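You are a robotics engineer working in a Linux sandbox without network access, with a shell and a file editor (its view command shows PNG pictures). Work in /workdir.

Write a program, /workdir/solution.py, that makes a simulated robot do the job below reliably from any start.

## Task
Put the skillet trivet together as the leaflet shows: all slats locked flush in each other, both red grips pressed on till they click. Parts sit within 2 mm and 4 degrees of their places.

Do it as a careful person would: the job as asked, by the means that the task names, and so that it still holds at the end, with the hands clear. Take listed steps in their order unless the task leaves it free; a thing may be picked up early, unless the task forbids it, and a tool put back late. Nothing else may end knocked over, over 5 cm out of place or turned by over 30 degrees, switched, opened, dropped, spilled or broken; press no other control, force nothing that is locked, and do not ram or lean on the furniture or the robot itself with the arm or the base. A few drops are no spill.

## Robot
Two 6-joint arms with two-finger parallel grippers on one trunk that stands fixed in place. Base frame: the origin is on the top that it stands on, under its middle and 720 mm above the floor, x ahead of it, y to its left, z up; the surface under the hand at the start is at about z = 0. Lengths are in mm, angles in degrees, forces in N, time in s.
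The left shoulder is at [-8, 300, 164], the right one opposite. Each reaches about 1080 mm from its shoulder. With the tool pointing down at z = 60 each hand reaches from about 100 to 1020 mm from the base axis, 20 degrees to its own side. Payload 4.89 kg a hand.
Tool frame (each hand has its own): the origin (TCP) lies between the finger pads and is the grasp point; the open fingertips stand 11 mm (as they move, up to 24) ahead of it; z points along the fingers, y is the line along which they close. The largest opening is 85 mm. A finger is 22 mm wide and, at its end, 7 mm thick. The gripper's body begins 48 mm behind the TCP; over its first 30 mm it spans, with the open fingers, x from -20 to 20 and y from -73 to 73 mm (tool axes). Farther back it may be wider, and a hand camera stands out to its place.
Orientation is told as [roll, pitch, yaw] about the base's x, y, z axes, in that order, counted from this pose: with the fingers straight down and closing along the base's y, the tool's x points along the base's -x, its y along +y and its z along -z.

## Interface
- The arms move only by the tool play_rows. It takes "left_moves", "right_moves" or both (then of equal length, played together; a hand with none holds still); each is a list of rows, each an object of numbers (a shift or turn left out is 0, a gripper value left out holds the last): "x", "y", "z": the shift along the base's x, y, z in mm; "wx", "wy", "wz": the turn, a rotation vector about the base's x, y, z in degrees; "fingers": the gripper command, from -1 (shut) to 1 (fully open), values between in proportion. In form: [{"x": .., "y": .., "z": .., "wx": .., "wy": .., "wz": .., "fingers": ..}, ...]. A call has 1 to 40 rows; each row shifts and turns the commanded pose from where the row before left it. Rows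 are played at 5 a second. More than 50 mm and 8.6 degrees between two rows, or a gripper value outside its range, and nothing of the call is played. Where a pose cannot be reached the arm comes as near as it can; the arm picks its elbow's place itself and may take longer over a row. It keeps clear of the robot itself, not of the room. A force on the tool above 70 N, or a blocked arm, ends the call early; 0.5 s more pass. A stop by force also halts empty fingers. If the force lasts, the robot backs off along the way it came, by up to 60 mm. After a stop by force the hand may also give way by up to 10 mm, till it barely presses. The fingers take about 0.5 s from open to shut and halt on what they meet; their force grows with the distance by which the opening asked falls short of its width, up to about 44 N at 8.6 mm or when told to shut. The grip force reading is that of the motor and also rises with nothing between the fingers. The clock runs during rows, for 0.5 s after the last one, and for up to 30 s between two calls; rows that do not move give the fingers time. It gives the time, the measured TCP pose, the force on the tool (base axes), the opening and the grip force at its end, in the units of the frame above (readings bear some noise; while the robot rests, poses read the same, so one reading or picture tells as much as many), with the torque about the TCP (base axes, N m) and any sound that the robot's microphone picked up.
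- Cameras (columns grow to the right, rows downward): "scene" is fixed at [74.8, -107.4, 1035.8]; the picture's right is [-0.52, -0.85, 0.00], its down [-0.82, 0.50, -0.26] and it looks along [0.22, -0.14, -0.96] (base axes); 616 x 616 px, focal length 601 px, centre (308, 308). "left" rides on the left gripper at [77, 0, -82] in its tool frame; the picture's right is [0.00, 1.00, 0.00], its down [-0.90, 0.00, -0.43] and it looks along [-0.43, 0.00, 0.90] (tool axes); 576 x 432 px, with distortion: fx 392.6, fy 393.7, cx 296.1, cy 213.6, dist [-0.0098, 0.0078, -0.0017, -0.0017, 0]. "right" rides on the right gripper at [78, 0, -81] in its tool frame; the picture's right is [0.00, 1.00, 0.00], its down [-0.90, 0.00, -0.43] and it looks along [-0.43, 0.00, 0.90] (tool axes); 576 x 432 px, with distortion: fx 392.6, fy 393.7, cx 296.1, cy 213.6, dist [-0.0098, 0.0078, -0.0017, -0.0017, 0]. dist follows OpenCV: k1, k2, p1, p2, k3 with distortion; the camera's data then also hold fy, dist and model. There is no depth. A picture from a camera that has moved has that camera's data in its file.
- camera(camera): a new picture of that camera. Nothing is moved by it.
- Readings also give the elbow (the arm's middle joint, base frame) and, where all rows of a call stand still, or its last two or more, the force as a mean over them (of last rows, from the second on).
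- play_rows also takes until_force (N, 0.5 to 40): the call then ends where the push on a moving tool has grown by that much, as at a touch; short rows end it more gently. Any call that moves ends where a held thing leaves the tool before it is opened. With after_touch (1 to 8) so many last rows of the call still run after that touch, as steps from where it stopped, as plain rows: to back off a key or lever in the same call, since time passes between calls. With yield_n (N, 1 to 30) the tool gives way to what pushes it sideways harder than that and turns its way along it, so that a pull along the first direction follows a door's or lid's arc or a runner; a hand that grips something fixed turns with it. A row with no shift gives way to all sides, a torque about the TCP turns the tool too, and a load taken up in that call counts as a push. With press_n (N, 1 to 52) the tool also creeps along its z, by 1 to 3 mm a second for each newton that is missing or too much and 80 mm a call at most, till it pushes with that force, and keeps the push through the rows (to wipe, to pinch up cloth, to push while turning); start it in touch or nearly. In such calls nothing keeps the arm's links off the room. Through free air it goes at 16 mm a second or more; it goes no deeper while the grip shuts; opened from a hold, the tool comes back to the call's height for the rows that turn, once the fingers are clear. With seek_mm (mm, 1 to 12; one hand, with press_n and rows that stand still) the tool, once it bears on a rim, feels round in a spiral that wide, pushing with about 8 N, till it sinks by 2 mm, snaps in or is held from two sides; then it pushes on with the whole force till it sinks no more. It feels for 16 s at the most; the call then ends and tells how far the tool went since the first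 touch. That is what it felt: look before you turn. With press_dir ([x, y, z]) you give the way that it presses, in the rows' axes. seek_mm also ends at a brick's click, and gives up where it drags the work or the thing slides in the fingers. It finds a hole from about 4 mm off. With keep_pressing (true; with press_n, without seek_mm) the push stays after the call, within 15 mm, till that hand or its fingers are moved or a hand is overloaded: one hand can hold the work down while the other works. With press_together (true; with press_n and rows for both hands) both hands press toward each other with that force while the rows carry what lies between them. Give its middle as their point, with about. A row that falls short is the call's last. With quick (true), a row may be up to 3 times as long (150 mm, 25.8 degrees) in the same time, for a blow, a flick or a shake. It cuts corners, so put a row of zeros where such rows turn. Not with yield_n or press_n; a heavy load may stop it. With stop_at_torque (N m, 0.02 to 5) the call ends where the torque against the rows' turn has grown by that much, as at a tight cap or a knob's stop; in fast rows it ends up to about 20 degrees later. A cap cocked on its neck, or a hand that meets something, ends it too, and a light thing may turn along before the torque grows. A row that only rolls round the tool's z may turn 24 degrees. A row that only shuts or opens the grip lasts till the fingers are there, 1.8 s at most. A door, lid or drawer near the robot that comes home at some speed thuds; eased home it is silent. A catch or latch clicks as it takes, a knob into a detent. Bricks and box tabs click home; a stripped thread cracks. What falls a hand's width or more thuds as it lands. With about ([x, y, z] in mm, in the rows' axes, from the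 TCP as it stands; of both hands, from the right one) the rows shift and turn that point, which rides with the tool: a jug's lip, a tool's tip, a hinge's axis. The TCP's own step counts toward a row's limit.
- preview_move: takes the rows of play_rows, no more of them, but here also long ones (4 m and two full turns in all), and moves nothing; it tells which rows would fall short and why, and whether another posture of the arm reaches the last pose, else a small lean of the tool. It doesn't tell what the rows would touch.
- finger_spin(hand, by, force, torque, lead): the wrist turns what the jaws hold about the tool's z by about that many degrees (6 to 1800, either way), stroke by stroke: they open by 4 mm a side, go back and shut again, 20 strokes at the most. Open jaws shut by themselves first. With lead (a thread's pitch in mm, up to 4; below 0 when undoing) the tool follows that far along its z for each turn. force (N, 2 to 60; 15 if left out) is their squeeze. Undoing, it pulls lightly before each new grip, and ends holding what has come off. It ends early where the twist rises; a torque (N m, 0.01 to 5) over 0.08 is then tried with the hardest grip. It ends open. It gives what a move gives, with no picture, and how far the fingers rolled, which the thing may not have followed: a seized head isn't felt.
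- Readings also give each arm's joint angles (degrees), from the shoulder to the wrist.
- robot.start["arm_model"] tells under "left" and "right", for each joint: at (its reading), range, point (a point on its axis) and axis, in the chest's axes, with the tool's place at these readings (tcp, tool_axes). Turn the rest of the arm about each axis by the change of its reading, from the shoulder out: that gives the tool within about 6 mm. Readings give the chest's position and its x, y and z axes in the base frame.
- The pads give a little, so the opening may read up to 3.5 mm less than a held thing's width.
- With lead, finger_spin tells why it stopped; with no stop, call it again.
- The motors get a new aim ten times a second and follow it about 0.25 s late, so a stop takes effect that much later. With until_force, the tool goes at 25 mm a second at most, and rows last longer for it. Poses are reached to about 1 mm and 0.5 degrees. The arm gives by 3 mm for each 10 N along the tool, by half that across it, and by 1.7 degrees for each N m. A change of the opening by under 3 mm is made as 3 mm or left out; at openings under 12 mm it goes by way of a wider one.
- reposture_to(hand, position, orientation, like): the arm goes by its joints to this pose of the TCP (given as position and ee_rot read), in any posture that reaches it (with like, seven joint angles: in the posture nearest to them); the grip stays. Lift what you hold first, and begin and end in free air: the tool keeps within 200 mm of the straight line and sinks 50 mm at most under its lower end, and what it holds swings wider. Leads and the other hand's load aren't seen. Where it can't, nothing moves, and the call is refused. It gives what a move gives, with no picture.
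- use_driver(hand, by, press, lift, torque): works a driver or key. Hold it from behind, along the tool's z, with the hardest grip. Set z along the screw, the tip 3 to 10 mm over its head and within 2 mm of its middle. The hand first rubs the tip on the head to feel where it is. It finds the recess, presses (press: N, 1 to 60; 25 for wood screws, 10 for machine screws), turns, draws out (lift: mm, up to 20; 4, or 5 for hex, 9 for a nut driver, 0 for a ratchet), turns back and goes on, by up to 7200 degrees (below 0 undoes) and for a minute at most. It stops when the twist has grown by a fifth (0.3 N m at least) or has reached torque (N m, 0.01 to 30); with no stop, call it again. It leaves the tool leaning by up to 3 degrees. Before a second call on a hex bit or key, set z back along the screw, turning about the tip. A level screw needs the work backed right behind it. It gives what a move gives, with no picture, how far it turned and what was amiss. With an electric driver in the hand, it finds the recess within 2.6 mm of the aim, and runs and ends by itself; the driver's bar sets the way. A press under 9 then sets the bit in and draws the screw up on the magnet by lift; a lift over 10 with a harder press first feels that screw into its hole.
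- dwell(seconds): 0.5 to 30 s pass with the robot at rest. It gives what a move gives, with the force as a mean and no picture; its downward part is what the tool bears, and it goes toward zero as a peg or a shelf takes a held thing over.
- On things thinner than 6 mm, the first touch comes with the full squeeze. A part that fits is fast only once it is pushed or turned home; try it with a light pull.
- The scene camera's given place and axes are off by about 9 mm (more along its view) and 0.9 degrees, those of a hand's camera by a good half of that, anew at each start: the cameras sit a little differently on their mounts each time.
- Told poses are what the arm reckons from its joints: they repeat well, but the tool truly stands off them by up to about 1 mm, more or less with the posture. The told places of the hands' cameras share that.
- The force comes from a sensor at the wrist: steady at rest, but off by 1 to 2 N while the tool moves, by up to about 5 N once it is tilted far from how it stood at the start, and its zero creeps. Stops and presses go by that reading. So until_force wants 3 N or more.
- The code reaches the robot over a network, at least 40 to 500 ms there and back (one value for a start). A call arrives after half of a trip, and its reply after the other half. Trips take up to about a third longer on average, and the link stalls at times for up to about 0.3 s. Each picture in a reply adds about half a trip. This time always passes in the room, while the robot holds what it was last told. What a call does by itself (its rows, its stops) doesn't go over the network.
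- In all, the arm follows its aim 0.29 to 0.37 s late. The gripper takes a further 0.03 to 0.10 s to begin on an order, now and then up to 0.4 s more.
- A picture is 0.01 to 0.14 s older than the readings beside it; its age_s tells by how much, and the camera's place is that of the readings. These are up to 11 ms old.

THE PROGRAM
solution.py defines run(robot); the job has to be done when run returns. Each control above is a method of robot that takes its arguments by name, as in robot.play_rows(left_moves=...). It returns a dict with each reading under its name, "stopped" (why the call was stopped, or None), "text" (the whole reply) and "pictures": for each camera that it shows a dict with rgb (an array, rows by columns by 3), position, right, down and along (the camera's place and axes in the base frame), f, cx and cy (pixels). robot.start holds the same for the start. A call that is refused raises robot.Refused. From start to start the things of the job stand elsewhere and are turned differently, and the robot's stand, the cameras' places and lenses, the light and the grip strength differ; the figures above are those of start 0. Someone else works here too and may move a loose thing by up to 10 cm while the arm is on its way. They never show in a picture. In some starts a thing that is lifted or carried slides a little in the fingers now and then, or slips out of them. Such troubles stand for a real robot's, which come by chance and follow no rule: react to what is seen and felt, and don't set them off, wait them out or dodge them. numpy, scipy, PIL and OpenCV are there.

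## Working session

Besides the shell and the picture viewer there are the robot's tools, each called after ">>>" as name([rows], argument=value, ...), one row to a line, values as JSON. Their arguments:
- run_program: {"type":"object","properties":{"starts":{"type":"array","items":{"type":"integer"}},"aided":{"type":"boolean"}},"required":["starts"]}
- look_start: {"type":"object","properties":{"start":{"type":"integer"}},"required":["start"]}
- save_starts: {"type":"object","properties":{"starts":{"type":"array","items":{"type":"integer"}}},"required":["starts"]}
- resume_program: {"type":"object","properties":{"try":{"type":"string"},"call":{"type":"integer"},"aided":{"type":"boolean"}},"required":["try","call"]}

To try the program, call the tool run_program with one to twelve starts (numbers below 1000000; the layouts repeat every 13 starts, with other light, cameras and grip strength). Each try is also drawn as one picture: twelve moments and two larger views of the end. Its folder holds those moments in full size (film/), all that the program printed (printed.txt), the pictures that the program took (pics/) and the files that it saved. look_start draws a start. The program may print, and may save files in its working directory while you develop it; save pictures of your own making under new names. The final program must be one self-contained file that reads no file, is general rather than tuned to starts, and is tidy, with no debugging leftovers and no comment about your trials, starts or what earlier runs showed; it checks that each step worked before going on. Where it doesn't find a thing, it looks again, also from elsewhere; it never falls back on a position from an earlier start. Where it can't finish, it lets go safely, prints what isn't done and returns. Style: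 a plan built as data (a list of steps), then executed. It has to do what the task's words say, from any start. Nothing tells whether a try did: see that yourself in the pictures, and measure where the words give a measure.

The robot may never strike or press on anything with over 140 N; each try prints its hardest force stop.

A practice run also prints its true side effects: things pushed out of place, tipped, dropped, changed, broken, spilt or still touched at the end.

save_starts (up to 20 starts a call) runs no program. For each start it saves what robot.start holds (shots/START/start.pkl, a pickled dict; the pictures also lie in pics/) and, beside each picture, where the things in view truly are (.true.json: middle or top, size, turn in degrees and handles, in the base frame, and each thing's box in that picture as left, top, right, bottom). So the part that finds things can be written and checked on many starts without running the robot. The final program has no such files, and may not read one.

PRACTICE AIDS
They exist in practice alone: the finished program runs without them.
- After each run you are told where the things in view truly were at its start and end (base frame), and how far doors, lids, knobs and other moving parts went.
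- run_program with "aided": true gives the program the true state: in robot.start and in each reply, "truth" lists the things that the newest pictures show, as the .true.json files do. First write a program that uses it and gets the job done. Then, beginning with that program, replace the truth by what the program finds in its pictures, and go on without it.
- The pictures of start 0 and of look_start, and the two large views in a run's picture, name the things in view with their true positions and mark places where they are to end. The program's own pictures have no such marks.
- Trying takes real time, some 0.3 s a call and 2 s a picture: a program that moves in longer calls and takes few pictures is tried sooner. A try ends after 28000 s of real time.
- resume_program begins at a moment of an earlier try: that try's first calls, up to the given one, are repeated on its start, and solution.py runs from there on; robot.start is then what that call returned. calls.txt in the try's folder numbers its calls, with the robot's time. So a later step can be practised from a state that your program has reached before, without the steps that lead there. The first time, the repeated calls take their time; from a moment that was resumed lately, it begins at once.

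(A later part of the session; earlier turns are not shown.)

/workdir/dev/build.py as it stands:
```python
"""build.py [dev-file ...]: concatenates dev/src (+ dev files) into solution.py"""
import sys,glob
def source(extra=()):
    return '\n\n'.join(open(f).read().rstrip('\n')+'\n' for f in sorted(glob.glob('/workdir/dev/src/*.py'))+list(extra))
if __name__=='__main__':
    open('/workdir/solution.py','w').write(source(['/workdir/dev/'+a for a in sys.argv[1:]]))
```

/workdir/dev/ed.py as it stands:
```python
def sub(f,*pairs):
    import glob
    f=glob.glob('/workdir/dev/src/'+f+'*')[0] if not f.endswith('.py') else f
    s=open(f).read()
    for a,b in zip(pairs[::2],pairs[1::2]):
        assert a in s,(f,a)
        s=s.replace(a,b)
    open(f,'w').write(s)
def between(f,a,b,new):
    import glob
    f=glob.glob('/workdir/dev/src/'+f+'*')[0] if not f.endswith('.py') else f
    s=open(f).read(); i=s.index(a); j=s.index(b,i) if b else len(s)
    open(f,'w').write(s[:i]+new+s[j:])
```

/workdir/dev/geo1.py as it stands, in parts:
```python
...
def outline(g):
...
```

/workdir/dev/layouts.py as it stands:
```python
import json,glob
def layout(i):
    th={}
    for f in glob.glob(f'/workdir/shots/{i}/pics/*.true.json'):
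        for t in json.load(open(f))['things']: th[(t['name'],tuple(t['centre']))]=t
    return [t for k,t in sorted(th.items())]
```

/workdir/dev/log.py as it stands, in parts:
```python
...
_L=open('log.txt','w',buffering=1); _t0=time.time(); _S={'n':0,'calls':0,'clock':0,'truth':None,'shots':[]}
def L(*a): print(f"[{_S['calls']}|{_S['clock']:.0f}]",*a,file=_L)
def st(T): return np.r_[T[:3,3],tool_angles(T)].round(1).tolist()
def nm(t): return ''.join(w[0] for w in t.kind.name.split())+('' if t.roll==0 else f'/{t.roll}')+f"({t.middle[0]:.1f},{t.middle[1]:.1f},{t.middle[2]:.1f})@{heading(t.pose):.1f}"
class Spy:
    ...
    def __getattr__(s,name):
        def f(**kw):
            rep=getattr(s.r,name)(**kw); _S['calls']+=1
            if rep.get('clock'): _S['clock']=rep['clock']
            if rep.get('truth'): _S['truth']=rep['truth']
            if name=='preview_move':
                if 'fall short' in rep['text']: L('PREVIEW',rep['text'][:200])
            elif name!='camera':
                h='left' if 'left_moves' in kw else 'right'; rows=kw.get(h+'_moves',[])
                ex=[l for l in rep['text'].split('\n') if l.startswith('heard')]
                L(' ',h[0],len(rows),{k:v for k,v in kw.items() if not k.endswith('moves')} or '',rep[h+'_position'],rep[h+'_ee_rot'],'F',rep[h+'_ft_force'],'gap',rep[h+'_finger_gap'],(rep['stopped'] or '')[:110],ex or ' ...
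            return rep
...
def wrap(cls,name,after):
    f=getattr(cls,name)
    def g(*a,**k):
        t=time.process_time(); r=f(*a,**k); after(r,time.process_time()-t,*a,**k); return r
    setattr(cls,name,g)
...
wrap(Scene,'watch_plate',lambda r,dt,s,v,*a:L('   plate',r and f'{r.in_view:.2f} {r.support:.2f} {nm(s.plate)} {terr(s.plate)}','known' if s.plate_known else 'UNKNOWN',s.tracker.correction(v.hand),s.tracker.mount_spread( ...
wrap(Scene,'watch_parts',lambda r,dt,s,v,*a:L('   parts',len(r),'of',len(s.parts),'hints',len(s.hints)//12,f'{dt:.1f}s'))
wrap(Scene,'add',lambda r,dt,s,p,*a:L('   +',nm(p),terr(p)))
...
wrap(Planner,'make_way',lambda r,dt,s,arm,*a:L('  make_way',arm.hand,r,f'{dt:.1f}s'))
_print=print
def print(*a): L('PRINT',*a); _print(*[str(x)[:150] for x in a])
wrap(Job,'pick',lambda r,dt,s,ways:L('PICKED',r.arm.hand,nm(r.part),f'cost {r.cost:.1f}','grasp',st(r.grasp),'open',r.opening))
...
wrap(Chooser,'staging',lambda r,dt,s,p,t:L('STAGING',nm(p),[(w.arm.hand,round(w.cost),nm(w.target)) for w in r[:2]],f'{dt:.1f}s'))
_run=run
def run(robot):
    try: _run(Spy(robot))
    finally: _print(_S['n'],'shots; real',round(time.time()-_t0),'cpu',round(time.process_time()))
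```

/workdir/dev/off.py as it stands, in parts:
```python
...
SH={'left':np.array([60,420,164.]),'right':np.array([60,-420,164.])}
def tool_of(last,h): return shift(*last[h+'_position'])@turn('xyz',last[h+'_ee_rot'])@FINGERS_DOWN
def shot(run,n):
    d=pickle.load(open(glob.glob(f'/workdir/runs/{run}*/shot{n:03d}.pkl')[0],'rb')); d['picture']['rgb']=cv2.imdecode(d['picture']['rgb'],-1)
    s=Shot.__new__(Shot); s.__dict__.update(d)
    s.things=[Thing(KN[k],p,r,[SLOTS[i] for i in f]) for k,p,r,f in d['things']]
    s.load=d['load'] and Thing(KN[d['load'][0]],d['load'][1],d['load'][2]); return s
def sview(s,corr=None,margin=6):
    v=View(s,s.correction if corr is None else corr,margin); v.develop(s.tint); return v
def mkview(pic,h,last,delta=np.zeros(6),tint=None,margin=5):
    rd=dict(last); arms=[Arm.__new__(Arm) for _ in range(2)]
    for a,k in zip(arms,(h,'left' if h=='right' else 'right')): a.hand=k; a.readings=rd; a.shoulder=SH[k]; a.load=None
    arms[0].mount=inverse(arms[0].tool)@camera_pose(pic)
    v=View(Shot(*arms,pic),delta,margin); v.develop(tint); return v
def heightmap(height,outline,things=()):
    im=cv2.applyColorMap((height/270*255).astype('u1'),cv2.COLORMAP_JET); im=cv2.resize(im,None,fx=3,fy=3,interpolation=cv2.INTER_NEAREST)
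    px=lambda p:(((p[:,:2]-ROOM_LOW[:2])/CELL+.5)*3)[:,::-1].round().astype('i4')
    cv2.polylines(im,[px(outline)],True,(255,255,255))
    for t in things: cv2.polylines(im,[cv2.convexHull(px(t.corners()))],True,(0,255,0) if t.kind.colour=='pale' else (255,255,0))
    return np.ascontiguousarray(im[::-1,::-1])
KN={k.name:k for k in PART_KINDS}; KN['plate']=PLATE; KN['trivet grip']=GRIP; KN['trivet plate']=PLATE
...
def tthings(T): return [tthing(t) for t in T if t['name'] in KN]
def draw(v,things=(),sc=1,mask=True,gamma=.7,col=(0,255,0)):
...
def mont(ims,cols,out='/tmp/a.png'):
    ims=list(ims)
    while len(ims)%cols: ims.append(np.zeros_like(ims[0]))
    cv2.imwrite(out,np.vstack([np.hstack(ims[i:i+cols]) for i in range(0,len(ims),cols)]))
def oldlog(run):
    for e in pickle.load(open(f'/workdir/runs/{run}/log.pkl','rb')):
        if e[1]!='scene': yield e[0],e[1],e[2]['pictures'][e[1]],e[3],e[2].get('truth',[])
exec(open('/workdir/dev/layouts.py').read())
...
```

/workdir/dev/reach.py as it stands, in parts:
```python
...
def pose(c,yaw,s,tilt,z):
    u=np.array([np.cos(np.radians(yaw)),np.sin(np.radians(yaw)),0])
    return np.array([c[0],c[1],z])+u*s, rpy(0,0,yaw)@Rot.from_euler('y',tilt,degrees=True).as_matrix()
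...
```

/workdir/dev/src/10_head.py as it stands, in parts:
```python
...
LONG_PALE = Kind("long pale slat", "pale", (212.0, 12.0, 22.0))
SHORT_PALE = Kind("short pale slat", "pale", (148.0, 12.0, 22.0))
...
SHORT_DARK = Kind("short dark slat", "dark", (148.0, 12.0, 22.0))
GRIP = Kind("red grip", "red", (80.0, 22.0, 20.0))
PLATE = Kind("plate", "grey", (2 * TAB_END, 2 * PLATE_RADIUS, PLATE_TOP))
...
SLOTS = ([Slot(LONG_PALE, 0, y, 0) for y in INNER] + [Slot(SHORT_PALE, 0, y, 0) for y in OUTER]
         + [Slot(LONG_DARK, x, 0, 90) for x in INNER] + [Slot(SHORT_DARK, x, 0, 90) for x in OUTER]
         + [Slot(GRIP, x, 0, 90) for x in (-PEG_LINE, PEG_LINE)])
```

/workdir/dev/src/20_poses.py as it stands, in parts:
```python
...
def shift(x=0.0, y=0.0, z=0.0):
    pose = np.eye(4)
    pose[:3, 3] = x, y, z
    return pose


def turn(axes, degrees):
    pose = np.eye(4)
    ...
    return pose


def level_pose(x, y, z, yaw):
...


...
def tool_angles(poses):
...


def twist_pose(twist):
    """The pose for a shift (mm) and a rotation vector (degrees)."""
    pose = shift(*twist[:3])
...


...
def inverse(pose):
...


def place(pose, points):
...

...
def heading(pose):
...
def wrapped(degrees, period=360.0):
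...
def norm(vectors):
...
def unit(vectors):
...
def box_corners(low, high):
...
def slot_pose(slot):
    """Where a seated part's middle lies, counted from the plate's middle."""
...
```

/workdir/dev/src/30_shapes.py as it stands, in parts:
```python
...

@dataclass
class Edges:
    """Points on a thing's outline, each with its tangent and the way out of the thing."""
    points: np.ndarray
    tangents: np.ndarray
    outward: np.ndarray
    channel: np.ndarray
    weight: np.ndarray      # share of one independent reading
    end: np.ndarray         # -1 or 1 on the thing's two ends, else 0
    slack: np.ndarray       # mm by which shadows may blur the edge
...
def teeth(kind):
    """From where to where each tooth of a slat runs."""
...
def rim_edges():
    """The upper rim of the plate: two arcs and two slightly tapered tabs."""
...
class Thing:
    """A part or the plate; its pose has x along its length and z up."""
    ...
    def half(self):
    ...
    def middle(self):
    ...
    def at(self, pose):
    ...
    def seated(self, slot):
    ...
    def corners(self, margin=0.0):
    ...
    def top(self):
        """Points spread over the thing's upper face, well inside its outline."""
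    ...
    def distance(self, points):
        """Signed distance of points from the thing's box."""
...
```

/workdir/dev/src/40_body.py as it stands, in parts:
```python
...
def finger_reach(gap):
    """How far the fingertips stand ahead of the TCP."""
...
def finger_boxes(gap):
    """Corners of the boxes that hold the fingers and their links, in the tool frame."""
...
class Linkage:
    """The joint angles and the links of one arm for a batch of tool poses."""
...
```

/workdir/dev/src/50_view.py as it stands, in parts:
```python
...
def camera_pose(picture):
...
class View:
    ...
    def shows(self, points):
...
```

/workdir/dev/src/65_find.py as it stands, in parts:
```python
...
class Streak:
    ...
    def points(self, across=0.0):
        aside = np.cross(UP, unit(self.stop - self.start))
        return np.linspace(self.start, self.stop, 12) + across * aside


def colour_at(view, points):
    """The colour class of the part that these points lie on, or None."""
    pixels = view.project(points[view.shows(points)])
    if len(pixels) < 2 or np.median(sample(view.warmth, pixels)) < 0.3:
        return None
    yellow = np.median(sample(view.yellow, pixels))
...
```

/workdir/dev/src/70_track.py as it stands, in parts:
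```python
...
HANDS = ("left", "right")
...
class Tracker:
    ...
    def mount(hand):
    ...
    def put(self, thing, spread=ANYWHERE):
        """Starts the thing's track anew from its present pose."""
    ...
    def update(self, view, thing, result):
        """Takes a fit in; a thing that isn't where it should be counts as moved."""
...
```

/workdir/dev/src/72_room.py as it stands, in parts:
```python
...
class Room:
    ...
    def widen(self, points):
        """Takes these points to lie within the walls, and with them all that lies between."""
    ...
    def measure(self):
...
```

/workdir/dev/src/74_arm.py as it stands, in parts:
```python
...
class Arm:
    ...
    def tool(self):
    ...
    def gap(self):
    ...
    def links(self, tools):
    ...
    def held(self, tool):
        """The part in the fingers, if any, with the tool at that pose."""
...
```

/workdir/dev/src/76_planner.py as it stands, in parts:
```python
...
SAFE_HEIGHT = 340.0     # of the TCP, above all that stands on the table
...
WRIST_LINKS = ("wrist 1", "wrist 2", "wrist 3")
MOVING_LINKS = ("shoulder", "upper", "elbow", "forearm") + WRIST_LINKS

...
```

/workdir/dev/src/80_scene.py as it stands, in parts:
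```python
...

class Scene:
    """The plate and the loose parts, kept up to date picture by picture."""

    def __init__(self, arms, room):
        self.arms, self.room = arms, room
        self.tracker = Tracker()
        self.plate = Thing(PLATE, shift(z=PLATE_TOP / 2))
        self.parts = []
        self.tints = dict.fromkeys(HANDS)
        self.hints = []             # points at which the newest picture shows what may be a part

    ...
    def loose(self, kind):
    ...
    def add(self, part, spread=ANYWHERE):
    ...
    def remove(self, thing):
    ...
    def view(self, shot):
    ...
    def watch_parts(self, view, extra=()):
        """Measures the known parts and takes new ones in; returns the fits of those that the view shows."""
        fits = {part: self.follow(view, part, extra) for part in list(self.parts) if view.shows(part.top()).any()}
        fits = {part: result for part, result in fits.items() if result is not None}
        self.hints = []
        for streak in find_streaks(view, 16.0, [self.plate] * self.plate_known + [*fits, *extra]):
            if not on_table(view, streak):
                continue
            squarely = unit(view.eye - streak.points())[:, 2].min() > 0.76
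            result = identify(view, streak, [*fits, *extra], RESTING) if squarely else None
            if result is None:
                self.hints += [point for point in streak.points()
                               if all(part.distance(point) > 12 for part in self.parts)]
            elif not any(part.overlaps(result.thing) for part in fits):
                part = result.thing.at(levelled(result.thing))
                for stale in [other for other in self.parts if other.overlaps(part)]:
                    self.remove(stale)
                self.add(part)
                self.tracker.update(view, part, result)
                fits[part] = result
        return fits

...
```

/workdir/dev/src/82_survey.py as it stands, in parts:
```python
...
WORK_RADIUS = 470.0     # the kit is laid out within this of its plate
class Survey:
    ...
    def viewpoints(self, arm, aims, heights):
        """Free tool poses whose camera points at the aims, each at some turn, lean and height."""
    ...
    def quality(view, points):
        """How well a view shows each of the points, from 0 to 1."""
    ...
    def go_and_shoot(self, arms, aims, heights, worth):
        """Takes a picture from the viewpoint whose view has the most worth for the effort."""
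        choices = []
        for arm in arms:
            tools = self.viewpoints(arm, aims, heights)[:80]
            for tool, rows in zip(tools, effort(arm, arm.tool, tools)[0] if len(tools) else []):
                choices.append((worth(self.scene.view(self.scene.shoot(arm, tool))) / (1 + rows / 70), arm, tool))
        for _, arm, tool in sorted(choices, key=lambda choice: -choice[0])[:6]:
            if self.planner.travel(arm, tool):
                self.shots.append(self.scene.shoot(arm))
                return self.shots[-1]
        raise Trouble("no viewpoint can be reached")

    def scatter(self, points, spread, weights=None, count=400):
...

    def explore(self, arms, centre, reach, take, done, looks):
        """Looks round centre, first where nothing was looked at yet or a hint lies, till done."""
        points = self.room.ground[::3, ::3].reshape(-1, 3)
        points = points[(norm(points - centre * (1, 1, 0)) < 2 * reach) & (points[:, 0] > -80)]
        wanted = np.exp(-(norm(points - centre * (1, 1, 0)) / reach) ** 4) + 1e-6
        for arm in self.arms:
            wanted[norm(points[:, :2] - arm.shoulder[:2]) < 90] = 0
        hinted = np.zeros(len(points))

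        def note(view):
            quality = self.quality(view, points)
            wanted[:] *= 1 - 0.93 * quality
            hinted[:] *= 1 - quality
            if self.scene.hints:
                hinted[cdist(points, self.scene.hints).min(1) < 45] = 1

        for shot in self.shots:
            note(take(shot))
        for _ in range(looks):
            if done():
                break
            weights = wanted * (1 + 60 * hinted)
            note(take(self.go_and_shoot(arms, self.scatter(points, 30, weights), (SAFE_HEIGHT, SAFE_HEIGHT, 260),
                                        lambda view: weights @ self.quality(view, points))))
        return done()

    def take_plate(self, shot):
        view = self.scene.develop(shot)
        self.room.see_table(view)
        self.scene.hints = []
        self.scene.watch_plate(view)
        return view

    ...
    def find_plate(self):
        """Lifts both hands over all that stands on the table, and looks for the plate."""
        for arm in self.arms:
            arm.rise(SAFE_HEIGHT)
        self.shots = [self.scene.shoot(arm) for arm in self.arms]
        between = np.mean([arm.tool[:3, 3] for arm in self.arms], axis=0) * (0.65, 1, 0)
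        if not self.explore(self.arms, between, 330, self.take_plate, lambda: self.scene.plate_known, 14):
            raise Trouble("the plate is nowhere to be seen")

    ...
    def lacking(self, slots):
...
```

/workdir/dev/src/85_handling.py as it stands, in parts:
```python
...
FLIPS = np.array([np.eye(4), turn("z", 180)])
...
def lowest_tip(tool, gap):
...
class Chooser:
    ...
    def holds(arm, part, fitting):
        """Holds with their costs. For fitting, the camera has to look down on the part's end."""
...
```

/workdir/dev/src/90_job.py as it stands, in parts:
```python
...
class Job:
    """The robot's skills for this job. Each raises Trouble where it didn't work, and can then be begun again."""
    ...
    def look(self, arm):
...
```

```bash
cd /workdir && python3 - <<'E'
exec(open('/workdir/dev/ed.py').read())
sub('/workdir/dev/log.py','def L(*a): print(','import builtins\n_print=builtins.print\ndef L(*a): _print(','_print=print\n','')
E
python3 dev/build.py log.py; wc -l dev/src/* | tail -20
cat > dev/mock.py <<'E'
"""mock.py layout [seed] [move=p] [slip=p]: crude kinematic stand-in with flat rendering, for logic tests only"""
import sys,os,glob,pickle,json
os.environ['OMP_NUM_THREADS']=os.environ['OPENBLAS_NUM_THREADS']='1'
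exec(open('/workdir/dev/off.py').read())
LAY=int(sys.argv[1]); OPT=dict(a.split('=') for a in sys.argv[2:]); SEED=int(OPT.get('seed',0)); rng=np.random.default_rng(SEED*13+LAY)
os.makedirs(f'/tmp/mock{LAY}',exist_ok=True); os.chdir(f'/tmp/mock{LAY}')
for f in glob.glob('shot*'): os.remove(f)
exec(compile(open('/workdir/dev/log.py').read(),'log.py','exec'))
EXTRA={3:[(SHORT_DARK,145,-550,-107)],5:[(SHORT_DARK,103,-601,-137),(SHORT_PALE,190,-583,-93)]}
FACES=[(0,1,3,2),(4,5,7,6),(0,1,5,4),(2,3,7,6),(0,2,6,4),(1,3,7,5)]
COL={'pale':(200,165,105),'dark':(105,68,55),'red':(165,45,45)}
def boxes(t):
    h=np.array(t.kind.size)/2; P=t.pose@turn('x',t.roll)
    if t.kind==GRIP: return [place(P,box_corners(-h+.7,h-.7))]
    s=1 if t.kind.colour=='pale' else -1
    return [place(P,box_corners((a,-6,min(0,-11*s)),(b,6,max(0,-11*s)))) for a,b in zip(np.linspace(-h[0],h[0],9)[:-1],np.linspace(-h[0],h[0],9)[1:])]+[place(P,box_corners((a,-6,min(0,11*s)),(b,6,max(0,11*s)))) for a,b in teeth(t.kind)]
class Mock:
    class Refused(Exception): pass
    def __init__(s):
        s.start=pickle.load(open(f'/workdir/shots/{LAY}/start.pkl','rb')); T=layout(LAY)
        s.things=tthings(T)+[Thing(k,level_pose(x,y,11,a)) for k,x,y,a in EXTRA.get(LAY,[])]
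        s.plate=[t for t in s.things if t.kind==PLATE][0]; s.parts=[t for t in s.things if t is not s.plate]; c=s.plate.middle
        lf=[t for t in T if t['name']=='leaflet']; lx,ly=lf[0]['centre'][:2] if lf else (c[0]+295,c[1]+30)
        s.leaf=np.array([(lx-118,ly-205,0),(lx-118,ly+205,0),(lx+12,ly+205,265),(lx+12,ly-205,265),(lx+118,ly-205,0),(lx+118,ly+205,0)])
        s.ymin=-740 if c[1]<-200 else -560
        s.tool={h:tool_of(s.start,h) for h in HANDS}; s.gap={h:85. for h in HANDS}; s.held={}; s.clock=0; s.seated={}; s.moved=0
        s.mount={h:inverse(s.tool[h])@camera_pose(s.start['pictures'][h]) for h in HANDS}
        s.delta={h:rng.normal(size=6)*[3,3,3,.4,.4,.4] for h in HANDS}
    def reply(s,stopped=None,text=''):
        r=dict(stopped=stopped,text=text,clock=round(s.clock,1),pictures={})
        for h in HANDS: r.update({h+'_position':s.tool[h][:3,3].round(1).tolist(),h+'_ee_rot':tool_angles(s.tool[h]).round(1).tolist(),h+'_finger_gap':s.gap[h],h+'_ft_force':[0,0,0]})
        return r
    def preview_move(s,**k): return dict(text='ok')
    def camera(s,camera):
        h=camera; told=s.tool[h]@s.mount[h]; pic=dict(s.start['pictures'][h]); pic.update(position=told[:3,3],right=told[:3,0],down=told[:3,1],along=told[:3,2],dist=np.zeros(5))
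        cam=told@twist_pose(s.delta[h]); eye=cam[:3,3]; im=np.zeros((864,1152,3),'u1'); im[:]=(120,108,85)
        def poly(P,col):
            Q=place(inverse(cam),np.array(P,float)); R=[]
            for a,b in zip(Q,np.roll(Q,-1,0)):
                if a[2]>20: R.append(a)
                if (a[2]>20)!=(b[2]>20): R.append(a+(b-a)*(20-a[2])/(b[2]-a[2]))
            if len(R)>2:
                R=np.array(R); px=(R[:,:2]/R[:,2:]*[pic['f'],pic['fy']]+[pic['cx'],pic['cy']]+.25)*2
                cv2.fillPoly(im,[(np.clip(px,-2e4,2e4)*16).round().astype('i4')],[int(v) for v in col],cv2.LINE_8,4)
        poly([(-70,s.ymin,0),(760,s.ymin,0),(760,900,0),(-70,900,0)],(112,140,165))
        a=np.radians(np.arange(0,360,3))
        for z in (-4,0,3.6):
            poly(place(s.plate.pose,np.c_[130*np.cos(a),130*np.sin(a),0*a+z]),(72,68,66))
            poly(place(s.plate.pose,np.array([(-157.5,-43.7,z),(-120,-49,z),(120,-49,z),(157.5,-43.7,z),(157.5,43.7,z),(120,49,z),(-120,49,z),(-157.5,43.7,z)])),(72,68,66))
        B=[(b,COL[t.kind.colour]) for t in s.parts for b in boxes(t)]
        F=[]
        for b,col in B:
            m=b.mean(0)
            for f in FACES:
                q=b[list(f)]; n=unit(q.mean(0)-m)
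                if n@(eye-q[0])>0: F.append((round(q[:,2].mean()),-norm(q.mean(0)-eye),q,np.array(col)*(.55+.45*max(n[2],0))*(.6 if col==COL['pale'] and n[2]>.9 and norm(q[0]-q[1])+norm(q[1]-q[2])<40 and abs(norm(b[0]-b[4])-21.6)>1 and abs(norm(b[0]-b[4])-16.8)>.2 and abs(norm(b[0]-b[4])-14.8)>.2 else 1)))
        for _,_,q,col in sorted(F,key=lambda f:f[:2]): poly(q,col)
        for f in ((4,5,2,3),(0,3,4),(1,2,5),(0,1,2,3)): poly(s.leaf[list(f)],(200,192,180))
        for b in finger_boxes(s.gap[h]):
            b=place(s.tool[h],b)
            if len(b)==8:
                for f in FACES: poly(b[list(f)],(50,50,52))
        im=cv2.GaussianBlur(cv2.resize(im,(576,432),interpolation=cv2.INTER_AREA),(0,0),.6)
        pic['rgb']=np.clip(im+rng.normal(0,1.5,im.shape),0,255).astype('u1')
        tr=[dict(name=t.kind.name,centre=t.middle,yaw=heading(t.pose)-(90 if t.kind==GRIP else 0)) for t in s.things]
        return dict(pictures={h:pic},truth=tr,text='')
    def drop(s,h,slip=False):
        t,_=s.held.pop(h)
        for k in SLOTS:
            q=s.plate.pose@slot_pose(k)
            if not slip and k.kind==t.kind and t.roll==0 and norm((q-t.pose)[:2,3])<1.8 and abs(wrapped(heading(q)-heading(t.pose),180))<1 and t.middle[2]<35: t.pose=q; s.seated[t]=k; return
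        up=(t.pose@turn('x',t.roll))[2,:3]; t.roll=0 if up[2]>.7 else 180 if up[2]<-.7 else 90
        if slip and t.kind!=GRIP: t.roll=int(rng.choice([0,90,90]))
        t.pose=level_pose(*t.middle[:2],t.half[2],heading(t.pose)+(180 if up[1]<-.7 else 0)); L('MOCK put down',nm(t))
    def meddle(s,h):
        near=[t for t in s.things if norm(t.middle-s.tool[h][:3,3])<150 and t not in s.seated and t not in [v[0] for v in s.held.values()]]
        if not near or s.moved>=3 or rng.random()>float(OPT.get('move',0)): return
        t=near[rng.integers(len(near))]; old=t.pose
        for _ in range(30):
            d=unit(rng.normal(size=2))*rng.uniform(30,100); t.pose=shift(*d)@old@turn('z',rng.normal()*10)
            P=lambda u:np.r_[u.top(),place(u.pose,rim_edges().points)] if u.kind==PLATE else u.top()
            if all(cdist(P(t)[:,:2],P(u)[:,:2]).min()>22 for u in s.things if u is not t and u not in s.seated) and cdist(P(t)[:,:2],[SH['left'][:2],SH['right'][:2],(0,0)]).min()>95 and P(t)[:,0].max()<s.leaf[0,0]-10 and P(t)[:,1].min()>s.ymin and P(t)[:,0].min()>-60:
                s.moved+=1; L('MOCK moved',nm(t))
                for u,k in s.seated.items(): u.pose=s.plate.pose@slot_pose(k)
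                return
        t.pose=old
    def play_rows(s,until_force=None,**k):
        h='left' if 'left_moves' in k else 'right'; rows=k[h+'_moves']; assert 0<len(rows)<=40; s.clock+=.8
        for i,r in enumerate(rows):
            d=np.array([r.get(a,0) for a in('x','y','z','wx','wy','wz')],float); s.clock+=.2
            if norm(d[:3])>50 or norm(d[3:])>8.6: raise s.Refused(f'row too long {d}')
            T=s.tool[h].copy(); T[:3,3]+=d[:3]; T[:3,:3]=twist_pose(d)[:3,:3]@T[:3,:3]; s.tool[h]=T
            if Linkage(SH[h],T[None]).slack[0]<-4: L('MOCK LIMIT',h,Linkage(SH[h],T[None]).angles)
            if until_force and 'z' in r:
                if h in s.held: t=s.held[h][0].at(T@s.held[h][1]); gap=t.corners()[:,2].min()-(8 if s.plate.distance(t.middle*(1,1,0))<1 else 0)
                else:
                    tip=place(T,np.array([0,0,finger_reach(s.gap[h])])); gap=lowest_tip(T,s.gap[h])-max([0]+[t.corners()[:,2].max() for t in s.parts if s.gap[h]<5 and t.distance(np.r_[tip[:2],t.middle[2]])<8])
                if gap<0:
                    T[2,3]-=gap
                    if h in s.held: s.held[h][0].pose=T@s.held[h][1]
                    return s.reply('stopped: the force on the tool changed by as much as was asked','heard: snap')
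            if h in s.held:
                s.held[h][0].pose=T@s.held[h][1]
                if norm(d[:2])>10 and rng.random()<float(OPT.get('slip',0)) and s.plate.distance(s.held[h][0].middle*(1,1,0))>110: s.drop(h,True); s.gap[h]=0; return s.reply('stopped: the held thing left the tool')
            if 'fingers' in r:
                g=(r['fingers']+1)*42.5
                if h in s.held and g>s.gap[h]:
                    t=s.held[h][0]
                    if any(o!=h and v[0] is t for o,v in s.held.items()): s.held.pop(h)
                    else: s.drop(h)
                if h not in s.held and g<s.gap[h]:
                    for t in s.parts:
                        if t.distance(place(T,np.array([[0,y,finger_reach(12)-z] for y in(-5,0,5) for z in (2,6)]))).min()<0:
                            rel=inverse(T)@t.pose; w=abs(rel[1,:3])@t.half*2; rel[1,3]=0; s.held[h]=(t,rel); g=round(w); s.seated.pop(t,None); break
                if h not in s.held or g>s.gap[h] or g>0: s.gap[h]=g
        if not until_force: s.meddle(h)
        return s.reply()
m=Mock(); run(m); _print('RESULT',LAY,'seated',len(s:=m.seated),'clock',round(m.clock),'moved',m.moved)
E
timeout 550 python3 dev/mock.py 4 2>&1 | tail -12
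```

```text
   57 dev/src/10_head.py
   84 dev/src/20_poses.py
  195 dev/src/30_shapes.py
   93 dev/src/40_body.py
  105 dev/src/50_view.py
  135 dev/src/60_fit.py
  146 dev/src/65_find.py
  100 dev/src/70_track.py
   79 dev/src/72_room.py
  122 dev/src/74_arm.py
  147 dev/src/76_planner.py
  114 dev/src/80_scene.py
  138 dev/src/82_survey.py
  123 dev/src/85_handling.py
  189 dev/src/90_job.py
   40 dev/src/99_run.py
 1867 total
find the parts: no viewpoint can be reached
find the parts: no viewpoint can be reached
find the parts: no viewpoint can be reached
Not done: find the parts; seat part 1, a long pale slat; seat part 2, a long pale slat; seat part 3, a long pale slat; seat part 4, a long pale slat; seat part 
25 shots; real 23 cpu 24
RESULT 4 seated 0 clock 121 moved 0
```

```bash
cd /workdir && cut -c1-150 /tmp/mock4/log.txt | grep -v "^\[[0-9|]*\]   [lr] " | grep -v "plate \(None\|[01]\)" | sed -n '12,75p'
```

```text
[31|40] SHOT 8 right [279.4, -55.4, 340.0, 0.0, 24.0, 71.2]
[31|40]   route right [336.8, 43.6, 340.0, 0.0, 12.0, -124.4] 3 False 0.0s
[36|48] SHOT 9 right [336.8, 43.6, 340.0, 0.0, 12.0, -124.4]
[36|48]   route right [247.8, 41.6, 340.0, 0.0, 12.0, -9.2] 3 False 0.0s
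[41|53] SHOT 10 right [247.8, 41.6, 340.0, 0.0, 12.0, -9.2]
[43|55]   make_way right True 0.1s
[46|59] SHOT 11 left [544.8, -51.9, 340.0, 0.0, 12.0, -149.5]
[46|59]    parts 0 of 0 hints 3 0.1s
[46|59]    + rg(450.0,-322.1,10.0)@-114.0 err[0.0, -0.1, 0.0]
[46|59]    parts 1 of 1 hints 2 0.1s
[46|59]    parts 1 of 1 hints 13 0.1s
[46|59]    + sps(52.3,-169.9,11.0)@28.0 err[0.3, 0.1, -0.0]
[46|59]    + sps(150.9,192.8,11.0)@-65.9 err[-0.1, -0.2, 0.1]
[46|59]    parts 2 of 3 hints 11 0.1s
[46|59]    parts 2 of 3 hints 13 0.1s
[46|59]    + sds(271.7,-316.8,11.0)@89.1 err[-0.3, 0.2, 0.1]
[46|59]    + lps(318.9,-357.7,11.0)@87.1 err[-0.1, 0.3, 0.1]
[46|59]    + lds(363.0,-371.5,11.0)@87.0 err[-0.0, 0.5, 0.0]
[46|59]    parts 5 of 6 hints 9 0.2s
[46|59]    parts 4 of 6 hints 2 0.1s
[46|59]    parts 4 of 6 hints 6 0.1s
[46|59]    parts 5 of 6 hints 5 0.1s
[46|59]    parts 4 of 6 hints 7 0.1s
[46|59]    parts 5 of 6 hints 7 0.1s
[46|59]    parts 0 of 6 hints 6 0.1s
[48|61]   make_way left True 0.0s
[51|64] SHOT 12 right [325.9, 151.3, 340.0, 0.0, 0.0, 101.4]
[51|64]    + sds(231.3,281.2,11.0)@-85.1 err[0.3, 0.2, -0.1]
[51|64]    + lps(286.8,271.3,11.0)@-86.9 err[0.8, 0.3, 0.1]
[51|64]    + lds(319.3,232.3,11.0)@90.0 err[0.3, -1.7, -0.0]
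[51|64]    + rg(493.4,292.9,10.0)@115.7 err[0.4, 0.9, -0.3]
[51|64]    parts 5 of 10 hints 3 0.3s
[53|67]   make_way left True 0.0s
[56|70] SHOT 13 right [643.0, -187.4, 340.0, 0.0, 0.0, 50.2]
[56|70]    parts 0 of 10 hints 2 0.0s
[59|78] SHOT 14 left [526.6, 247.7, 340.0, 0.0, 0.0, 157.7]
[59|78]    + lps(362.2,234.1,11.0)@90.0 err[0.2, 0.1, 0.0]
[59|78]    parts 6 of 11 hints 3 0.2s
[62|81] SHOT 15 right [227.6, 74.1, 340.0, 0.0, 0.0, 146.9]
[62|81]    parts 6 of 11 hints 1 0.1s
[65|86] SHOT 16 left [549.8, 61.8, 340.0, 0.0, 12.0, 15.8]
[65|86]    parts 1 of 11 hints 1 0.1s
[67|88]   make_way left True 0.1s
[70|91] SHOT 17 right [366.8, 190.1, 340.0, 0.0, 0.0, 84.8]
[70|91]    parts 5 of 11 hints 2 0.2s
[72|93]   make_way left True 0.1s
[75|96] SHOT 18 right [542.3, 40.1, 340.0, 0.0, 0.0, 16.8]
[75|96]    parts 0 of 11 hints 2 0.1s
[75|96] PRINT find the parts: no viewpoint can be reached
[75|96]    parts 1 of 11 hints 2 0.1s
[75|96]    parts 1 of 11 hints 2 0.1s
[75|96]    parts 10 of 11 hints 4 0.3s
[75|96]    parts 7 of 11 hints 6 0.3s
[75|96]    parts 9 of 11 hints 6 0.2s
[75|96]    - lds(363.3,-357.9,11.0)@86.8
[75|96]    + lds(362.6,-371.6,11.0)@87.0 err[-0.4, 0.4, -0.0]
[75|96]    parts 5 of 11 hints 9 0.2s
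[75|96]    parts 4 of 11 hints 3 0.1s
[75|96]    parts 6 of 11 hints 4 0.2s
[75|96]    parts 5 of 11 hints 4 0.2s
[75|96]    parts 8 of 11 hints 2 0.2s
[75|96]    parts 10 of 11 hints 2 0.2s
[75|96]    parts 2 of 11 hints 3 0.1s
[75|96]    parts 5 of 11 hints 2 0.3s
```

```bash
cd /workdir && grep -E "route|make_way|PRINT|SHOT" /tmp/mock4/log.txt | cut -c1-120 | sed -n '/SHOT 18/,$p' | head -30; python3 - <<'E'
exec(open('/workdir/dev/ed.py').read())
sub('/workdir/dev/off.py',"glob.glob(f'/workdir/runs/{run}*/shot{n:03d}.pkl')[0]","glob.glob((run if run[0]=='/' else f'/workdir/runs/{run}*')+f'/shot{n:03d}.pkl')[0]")
E
OMP_NUM_THREADS=1 python3 - <<'E'
exec(open('dev/off.py').read())
ims=[]
for n in (12,15,17):
    s=shot('/tmp/mock4',n); ims.append(draw(sview(s),s.things))
mont(ims,3)
E
```

```text
[75|96] SHOT 18 right [542.3, 40.1, 340.0, 0.0, 0.0, 16.8]
[75|96] PRINT find the parts: no viewpoint can be reached
[78|101] SHOT 19 right [538.5, -354.0, 340.0, 0.0, 0.0, -128.0]
[81|106] SHOT 20 right [590.2, -190.2, 340.0, 0.0, 0.0, 16.6]
[84|110] SHOT 21 right [292.8, 151.3, 340.0, 0.0, 0.0, 154.9]
[86|112]   make_way right True 0.0s
[89|114] SHOT 22 left [686.2, 221.4, 260.0, 0.0, 0.0, 26.7]
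[89|114] PRINT find the parts: no viewpoint can be reached
[92|119] SHOT 23 left [553.9, 456.3, 340.0, 0.0, 0.0, 153.5]
[95|121] SHOT 24 right [252.2, 124.3, 340.0, 0.0, 0.0, 146.7]
[95|121] PRINT find the parts: no viewpoint can be reached
[95|121] PRINT Not done: find the parts; seat part 1, a long pale slat; seat part 2, a long pale slat; seat part 3, a lo
```

View /tmp/a.png

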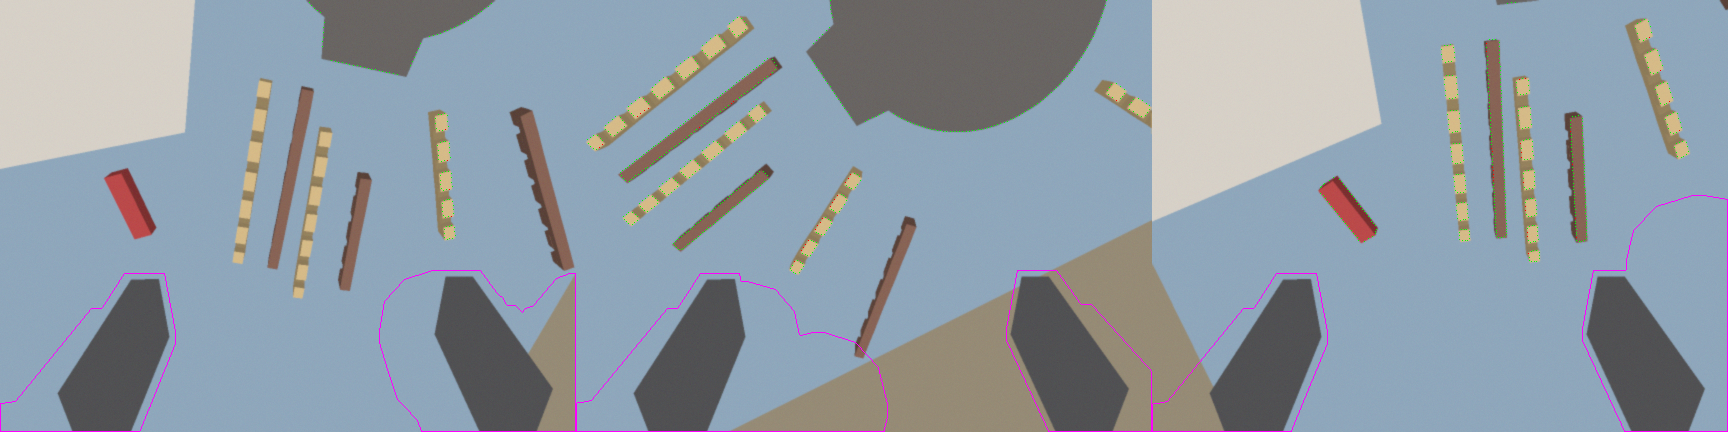

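```bash
cd /workdir && python3 - <<'E'
exec(open('/workdir/dev/ed.py').read())
sub('65','''        return np.linspace(self.start, self.stop, 12) + across * aside
''','''        return np.linspace(self.start, self.stop, 12) + across * aside

    def guessed_whole(self, view):
        """Points along all that the streak may be, where the view cuts it off."""
        way, spare = unit(self.stop - self.start), np.clip(LONG_PALE.size[0] - self.length, 15, 120)
        return np.linspace(*(end + out * (15 if view.shows((end + 12 * out)[None])[0] else spare)
                             for end, out in ((self.start, -way), (self.stop, way))), 12)
''')
sub('80','''                self.hints += [point for point in streak.points()
                               if all(part.distance(point) > 12 for part in self.parts)]
''','''                self.hints.append(Hint(streak.points(), streak.guessed_whole(view)))
''','''# points at which the newest picture shows what may be a part''','''# of the newest picture''',
'''class Scene:''','''@dataclass
class Hint:
    """What may be a part, and is worth a better look."""
    seen: np.ndarray
    guessed: np.ndarray
    weight: float = 1.0


class Scene:''')
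between('82','    def explore(','    def take_plate','''    def open_hints(self, hints):
        """The earlier hints and the newest picture's, each once, without those that a known part explains."""
        hints = list(hints)
        for hint in self.scene.hints:
            same = next((k for k, old in enumerate(hints) if np.median(cdist(hint.seen, old.guessed).min(1)) < 16), None)
            if same is None:
                hints.append(hint)
            elif np.ptp(hint.seen, axis=0).sum() > np.ptp(hints[same].seen, axis=0).sum():
                hints[same] = replace(hint, weight=hints[same].weight)
        return [hint for hint in hints if all(np.median(part.distance(hint.seen)) > 10 for part in self.scene.parts)]

    def explore(self, centre, reach, take, done, looks):
        """Goes through the kept shots, then looks where hints lie or nothing was seen yet round centre, till done."""
        points = self.room.ground[::3, ::3].reshape(-1, 3)
        points = points[(norm(points - centre * (1, 1, 0)) < 1.5 * reach) & (points[:, 0] > -80)]
        wanted = np.exp(-(norm(points - centre * (1, 1, 0)) / reach) ** 4)
        hints = []

        def worth(view):
            return wanted @ self.quality(view, points) + sum(
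                100 * hint.weight * self.quality(view, hint.guessed).mean() ** 4 for hint in hints)

        def note(view, fading):
            wanted[:] *= 1 - 0.9 * self.quality(view, points)
            hints[:] = self.open_hints(hints)
            for hint in hints:
                hint.weight *= 1 - 0.8 * self.quality(view, hint.guessed).mean() ** fading

        for shot in list(self.shots):
            note(take(shot), 8)
        for _ in range(looks):
            if done():
                break
            aims = [self.scatter(points, 50, wanted + 1e-3, 250)]
            aims += [self.scatter(hint.guessed[5:7], 70, count=int(60 * hint.weight) + 1) for hint in hints]
            aims = self.random.permutation(np.concatenate(aims))
            note(take(self.go_and_shoot(self.arms, aims, (SAFE_HEIGHT, SAFE_HEIGHT, 260), worth)), 1)
        return done()

''')
sub('82','self.explore(self.arms, ','self.explore(','''        self.explore(self.scene.plate.middle, WORK_RADIUS, self.take_all,
                     lambda: not self.lacking(SLOTS), 16)''','''        self.explore(self.scene.plate.middle, WORK_RADIUS, self.take_all, lambda: not self.lacking(SLOTS), 16)''',
'tools = self.viewpoints(arm, aims, heights)[:80]','tools = self.viewpoints(arm, aims, heights)[:120]')
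sub('/workdir/dev/log.py',"len(s.hints)//12","len(s.hints)")
E
timeout 550 python3 dev/mock.py 4 2>&1 | tail -12; grep -E "SHOT" /tmp/mock4/log.txt | sed -n '12,22p' | cut -c1-100
```

```text
seat part 4, a long pale slat: no arm can bring a long pale slat to its place
seat part 4, a long pale slat: no arm can bring a long pale slat to its place
seat part 4, a long pale slat: no arm can bring a long pale slat to its place
seat part 4, a long pale slat: no arm can bring a long pale slat to its place
seat part 4, a long pale slat: no arm can bring a long pale slat to its place
seat part 4, a long pale slat: no arm can bring a long pale slat to its place
seat part 4, a long pale slat: no arm can bring a long pale slat to its place
seat part 4, a long pale slat: no arm can bring a long pale slat to its place
Not done: seat part 4, a long pale slat; seat part 5, a short pale slat; seat part 6, a short pale slat; seat part 7, a long dark slat; seat part 8, a long dark
39 shots; real 90 cpu 90
RESULT 4 seated 3 clock 256 moved 0
[46|52] SHOT 11 right [220.1, 60.3, 340.0, 0.0, -0.0, -52.6]
[49|56] SHOT 12 left [530.3, -45.4, 340.0, -0.0, 24.0, 109.8]
[54|60] SHOT 13 right [265.8, 145.5, 340.0, 0.0, 24.0, -61.2]
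[59|66] SHOT 14 right [454.6, -350.9, 260.0, 0.0, 24.0, 10.4]
[62|69] SHOT 15 right [542.6, 36.6, 340.0, 0.0, 24.0, 12.9]
[65|71] SHOT 16 left [624.6, 238.7, 340.0, -0.0, 24.0, 127.6]
[68|74] SHOT 17 right [656.4, -156.2, 340.0, 0.0, 12.0, -77.7]
[73|82] SHOT 18 left [559.4, 333.5, 340.0, -0.0, 24.0, -78.2]
[76|84] SHOT 19 right [590.1, -11.4, 340.0, 0.0, 24.0, -58.3]
[79|87] SHOT 20 left [656.7, 287.9, 260.0, -0.0, 24.0, -143.0]
[84|91] SHOT 21 right [636.9, 122.6, 340.0, 0.0, -0.0, -35.6]
```

```bash
cd /workdir && python3 - <<'E'
exec(open('/workdir/dev/ed.py').read())
sub('/workdir/dev/log.py','_run=run\n','''_run=run
wrap(Job,'__init__',lambda r,dt,s,robot:_S.update(job=s))
def dump(name):
    j=_S['job']; room=j.scene.room; rd={k:v for k,v in j.arms[0].readings.items()}
    pickle.dump(dict(height=room.height,outline=room.outline,things=[(t.kind.name,t.pose,t.roll,[SLOTS.index(k) for k in t.filled]) for t in j.scene.things],readings=rd,mounts=[a.mount for a in j.arms],state=j.scene.tracker.state[:12]),open(name,'wb'))
wrap(Survey,'find_parts',lambda r,dt,s:(dump('survey.pkl'),L('SURVEY done',len(s.scene.parts))))
''',"    finally: _print(","    finally: dump('end.pkl'); _print(")
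open('/workdir/dev/off.py','a').write('''
def loadjob(path):
    S=pickle.load(open(glob.glob(path)[0],'rb'))
    class R: start=S['readings']
    j=Job(R); room=j.scene.room; room.height=S['height']; room.widen(S['outline']); room.measure()
    for a,m in zip(j.arms,S['mounts']): a.mount=m
    for k,p,r,f in S['things']:
        if k=='plate': j.plate.pose=p; j.plate.filled[:]=[SLOTS[i] for i in f]; j.scene.tracker.put(j.plate)
        else: j.scene.add(Thing(KN[k],p,r))
    return j
def terms(planner,*a,**k):
    import inspect,textwrap
    src=open('/workdir/dev/src/76_planner.py').read(); src=textwrap.dedent(src[src.index('    def clearance'):src.index('    @staticmethod\\n    def apart')]).replace('np.min([','np.array([').replace('], axis=0)','])')
    g=dict(globals()); exec(src,g); return g['clearance'](planner,*a,**k).T
TERMS='slack floor grip-trunk cam-trunk foot wrist-trunk otherbase otherbase2 head headwrist wall wall2'.split()
''')
E
sed -i 's/^def mkview/def mkview/' dev/off.py; timeout 550 python3 dev/mock.py 4 >/dev/null 2>&1;  OMP_NUM_THREADS=1 python3 - <<'E'
exec(open('dev/off.py').read())
j=loadjob('/tmp/mock4/end.pkl'); room=j.scene.room
cv2.imwrite('/tmp/a.png',heightmap(room.height,room.outline,j.scene.things))
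print(room.outline.round().tolist())
for p in j.scene.loose(LONG_PALE):
  for arm in j.arms:
    H,c=j.chooser.holds(arm,p,True); G=(FLIPS[:,None]@H).reshape(-1,4,4)
    for name,T in (('take',p.pose@G),('put',j.plate.seated(SLOTS[3]).pose@G)):
        t=terms(j.planner,arm,T,26,dipping=True); k=t.min(1).argmax(); print(p.middle,arm.hand,name,len(H),t[k].min().round(),TERMS[t[k].argmin()],arm.links(T[k]).angles.round())
E
```

```text
[[450.0, 880.0], [16.0, 496.0], [-16.0, 464.0], [-300.0, 150.0], [-300.0, -150.0], [-67.0, -459.0], [-41.0, -486.0], [-5.0, -495.0], [60.0, -508.0], [260.0, -540.0], [430.0, -550.0], [440.0, -550.0], [740.0, -540.0], [750.0, -330.0], [750.0, 530.0], [740.0, 780.0], [730.0, 870.0], [460.0, 880.0]]
[ 227.47 -342.77   11.  ] left take 10 -41.0 wall2 [[ 63.  35. 101. 155.  83. -20.]]
[ 227.47 -342.77   11.  ] left put 10 16.0 floor [[ 37.  12. 130. 148.  82. -52.]]
[ 227.47 -342.77   11.  ] right take 10 -28.0 wall2 [[ -59.  -56.  163.   98.   86. -155.]]
[ 227.47 -342.77   11.  ] right put 10 16.0 floor [[ 39.  13. 128. 148.  82. 130.]]
```

View /tmp/a.png

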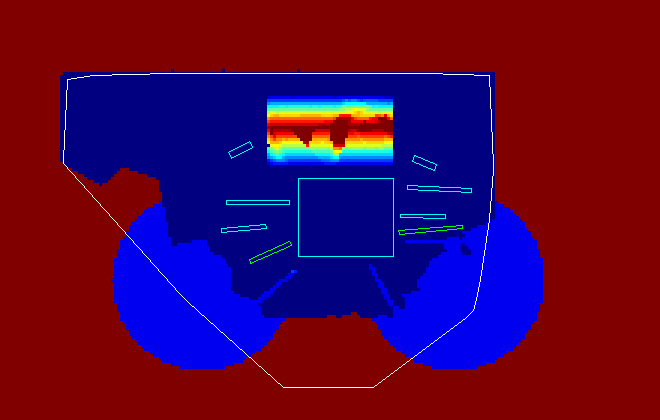

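```bash
cd /workdir && python3 - <<'E'
exec(open('/workdir/dev/ed.py').read())
sub('76','MOVING_LINKS = ("shoulder", "upper", "elbow", "forearm") + WRIST_LINKS','MOVING_LINKS = ("elbow", "forearm") + WRIST_LINKS')
E
timeout 550 python3 dev/mock.py 4 2>&1 | tail -3; grep -E "SHOT|   [-+] |SURVEY" /tmp/mock4/log.txt | sed -n '1,/SURVEY/p' | cut -c1-80 | tail -32;  grep -E "PICKED|STAGING|PRINT" /tmp/mock4/log.txt | cut -c1-170
```

```text
Not done: find the parts; seat part 1, a long pale slat; seat part 2, a long pale slat; seat part 3, a long pale slat; seat part 4, a long pale slat; seat part 
23 shots; real 45 cpu 46
RESULT 4 seated 0 clock 152 moved 0
[15|13] SHOT 4 left [250.8, -68.3, 340.0, -0.0, 12.0, 33.6]
[18|20] SHOT 5 left [319.9, -88.9, 340.0, -0.0, 12.0, -172.0]
[21|25] SHOT 6 left [314.9, -98.5, 340.0, -0.0, 24.0, -29.1]
[24|30] SHOT 7 left [302.6, -131.6, 340.0, -0.0, 12.0, 115.0]
[29|37] SHOT 8 right [232.3, -21.2, 340.0, -0.0, 24.0, 111.5]
[32|44] SHOT 9 right [279.4, 78.9, 340.0, -0.0, -0.0, -71.0]
[37|49] SHOT 10 right [253.4, -74.9, 340.0, -0.0, 24.0, 46.8]
[40|55] SHOT 11 right [428.6, 10.2, 340.0, -0.0, 12.0, -162.2]
[43|57] SHOT 12 right [508.4, -40.3, 340.0, -0.0, 12.0, 150.5]
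[43|57]    + rg(450.1,-322.0,10.0)@-114.0 err[0.1, -0.0, 0.0]
[43|57]    + sps(52.5,-170.5,11.0)@27.9 err[0.5, -0.5, -0.1]
[43|57]    + sds(272.2,-316.7,11.0)@89.1 err[0.2, 0.3, 0.1]
[48|64] SHOT 13 left [322.2, -343.1, 340.0, -0.0, 24.0, 92.2]
[48|64]    + lds(190.3,-354.3,11.0)@90.0 err[0.3, -0.3, -0.0]
[48|64]    + lps(227.3,-343.0,11.0)@95.0 err[0.3, 0.0, 0.0]
[48|64]    + lps(319.1,-358.1,11.0)@87.0 err[0.1, -0.1, 0.0]
[48|64]    + lds(362.6,-372.0,11.0)@87.0 err[-0.4, -0.0, 0.0]
[59|86] SHOT 14 right [287.4, 257.6, 340.0, -0.0, 24.0, -152.6]
[59|86]    + sps(151.5,192.9,11.0)@-66.0 err[0.5, -0.1, 0.0]
[59|86]    + sds(231.2,281.1,11.0)@-84.9 err[0.2, 0.1, 0.1]
[59|86]    + lps(286.2,271.1,11.0)@-86.9 err[0.2, 0.1, 0.1]
[59|86]    + lds(319.0,234.2,11.0)@90.1 err[0.0, 0.2, 0.1]
[59|86]    + lps(361.2,234.1,11.0)@90.1 err[-0.8, 0.1, 0.1]
[59|86]    + rg(493.0,292.4,10.0)@116.1 err[-0.0, 0.4, 0.1]
[64|92] SHOT 15 left [653.8, -116.8, 340.0, -0.0, 12.0, 102.1]
[73|100] SHOT 16 right [87.2, 106.0, 340.0, -0.0, 12.0, 133.3]
[82|116] SHOT 17 left [224.8, -95.3, 340.0, 0.0, 24.0, -22.9]
[85|120] SHOT 18 left [678.6, 209.5, 340.0, 0.0, -0.0, -36.8]
[92|127] SHOT 19 left [149.0, -110.1, 340.0, 0.0, 24.0, -23.6]
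[97|132] SHOT 20 right [597.5, -126.1, 340.0, -0.0, 12.0, -10.9]
[104|138] SHOT 21 left [638.2, 29.6, 340.0, 0.0, 12.0, -12.7]
[111|146] SHOT 22 right [174.8, 67.2, 340.0, -0.0, 12.0, 97.2]
[59|86] PRINT find the parts: no viewpoint can be reached
[87|122] PRINT find the parts: no viewpoint can be reached
[115|152] PRINT find the parts: no viewpoint can be reached
[115|152] PRINT Not done: find the parts; seat part 1, a long pale slat; seat part 2, a long pale slat; seat part 3, a long pale slat; seat part 4, a long pale slat; seat
```

```bash
cd /workdir && sed -n '/SHOT 13 /,/SHOT 14 /p' /tmp/mock4/log.txt | grep -E "route|make|PRINT|\]   [lr] " | cut -c1-120 | head -40;  OMP_NUM_THREADS=1 python3 - <<'E'
exec(open('dev/off.py').read())
ims=[]
for n in (14,16,22):
    s=shot('/tmp/mock4',n); ims.append(draw(sview(s),s.things))
mont(ims,3)
E
```

```text
[48|64]   make_way left False 0.1s
[48|64]   make_way left False 0.0s
[48|64]   route right [67.4, 196.7, 340.0, 0.0, 24.0, 146.6] None True 0.1s
[48|64]   make_way left False 0.1s
[48|64]   make_way left False 0.0s
[48|64]   route right [132.3, 164.0, 340.0, 0.0, 24.0, 141.8] None True 0.1s
[48|64]   make_way left False 0.1s
[50|67]   l 13  [473.8, 73.0, 380.0] [-0.0, 0.0, 123.2] F [0, 0, 0] gap 85.0  
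[50|67]   make_way left True 0.0s
[50|67]   route right [251.3, 244.6, 340.0, 0.0, 24.0, -152.4] None True 0.2s
[50|67]   make_way left False 0.1s
[52|69]   l 4  [527.7, 150.1, 380.0] [-0.0, 0.0, 133.2] F [0, 0, 0] gap 85.0  
[52|69]   make_way left True 0.0s
[52|69]   route right [287.4, 257.6, 340.0, 0.0, 24.0, -152.6] 4 True 0.5s
[54|76]   r 29  [265.6, 72.2, 420.0] [-0.0, 1.1, -98.2] F [0, 0, 0] gap 85.0  
[56|84]   r 40  [286.1, 189.3, 350.0] [-0.0, 1.9, -149.3] F [0, 0, 0] gap 85.0  
[58|86]   r 5  [287.4, 257.6, 340.0] [-0.0, 24.0, -152.6] F [0, 0, 0] gap 85.0  
```

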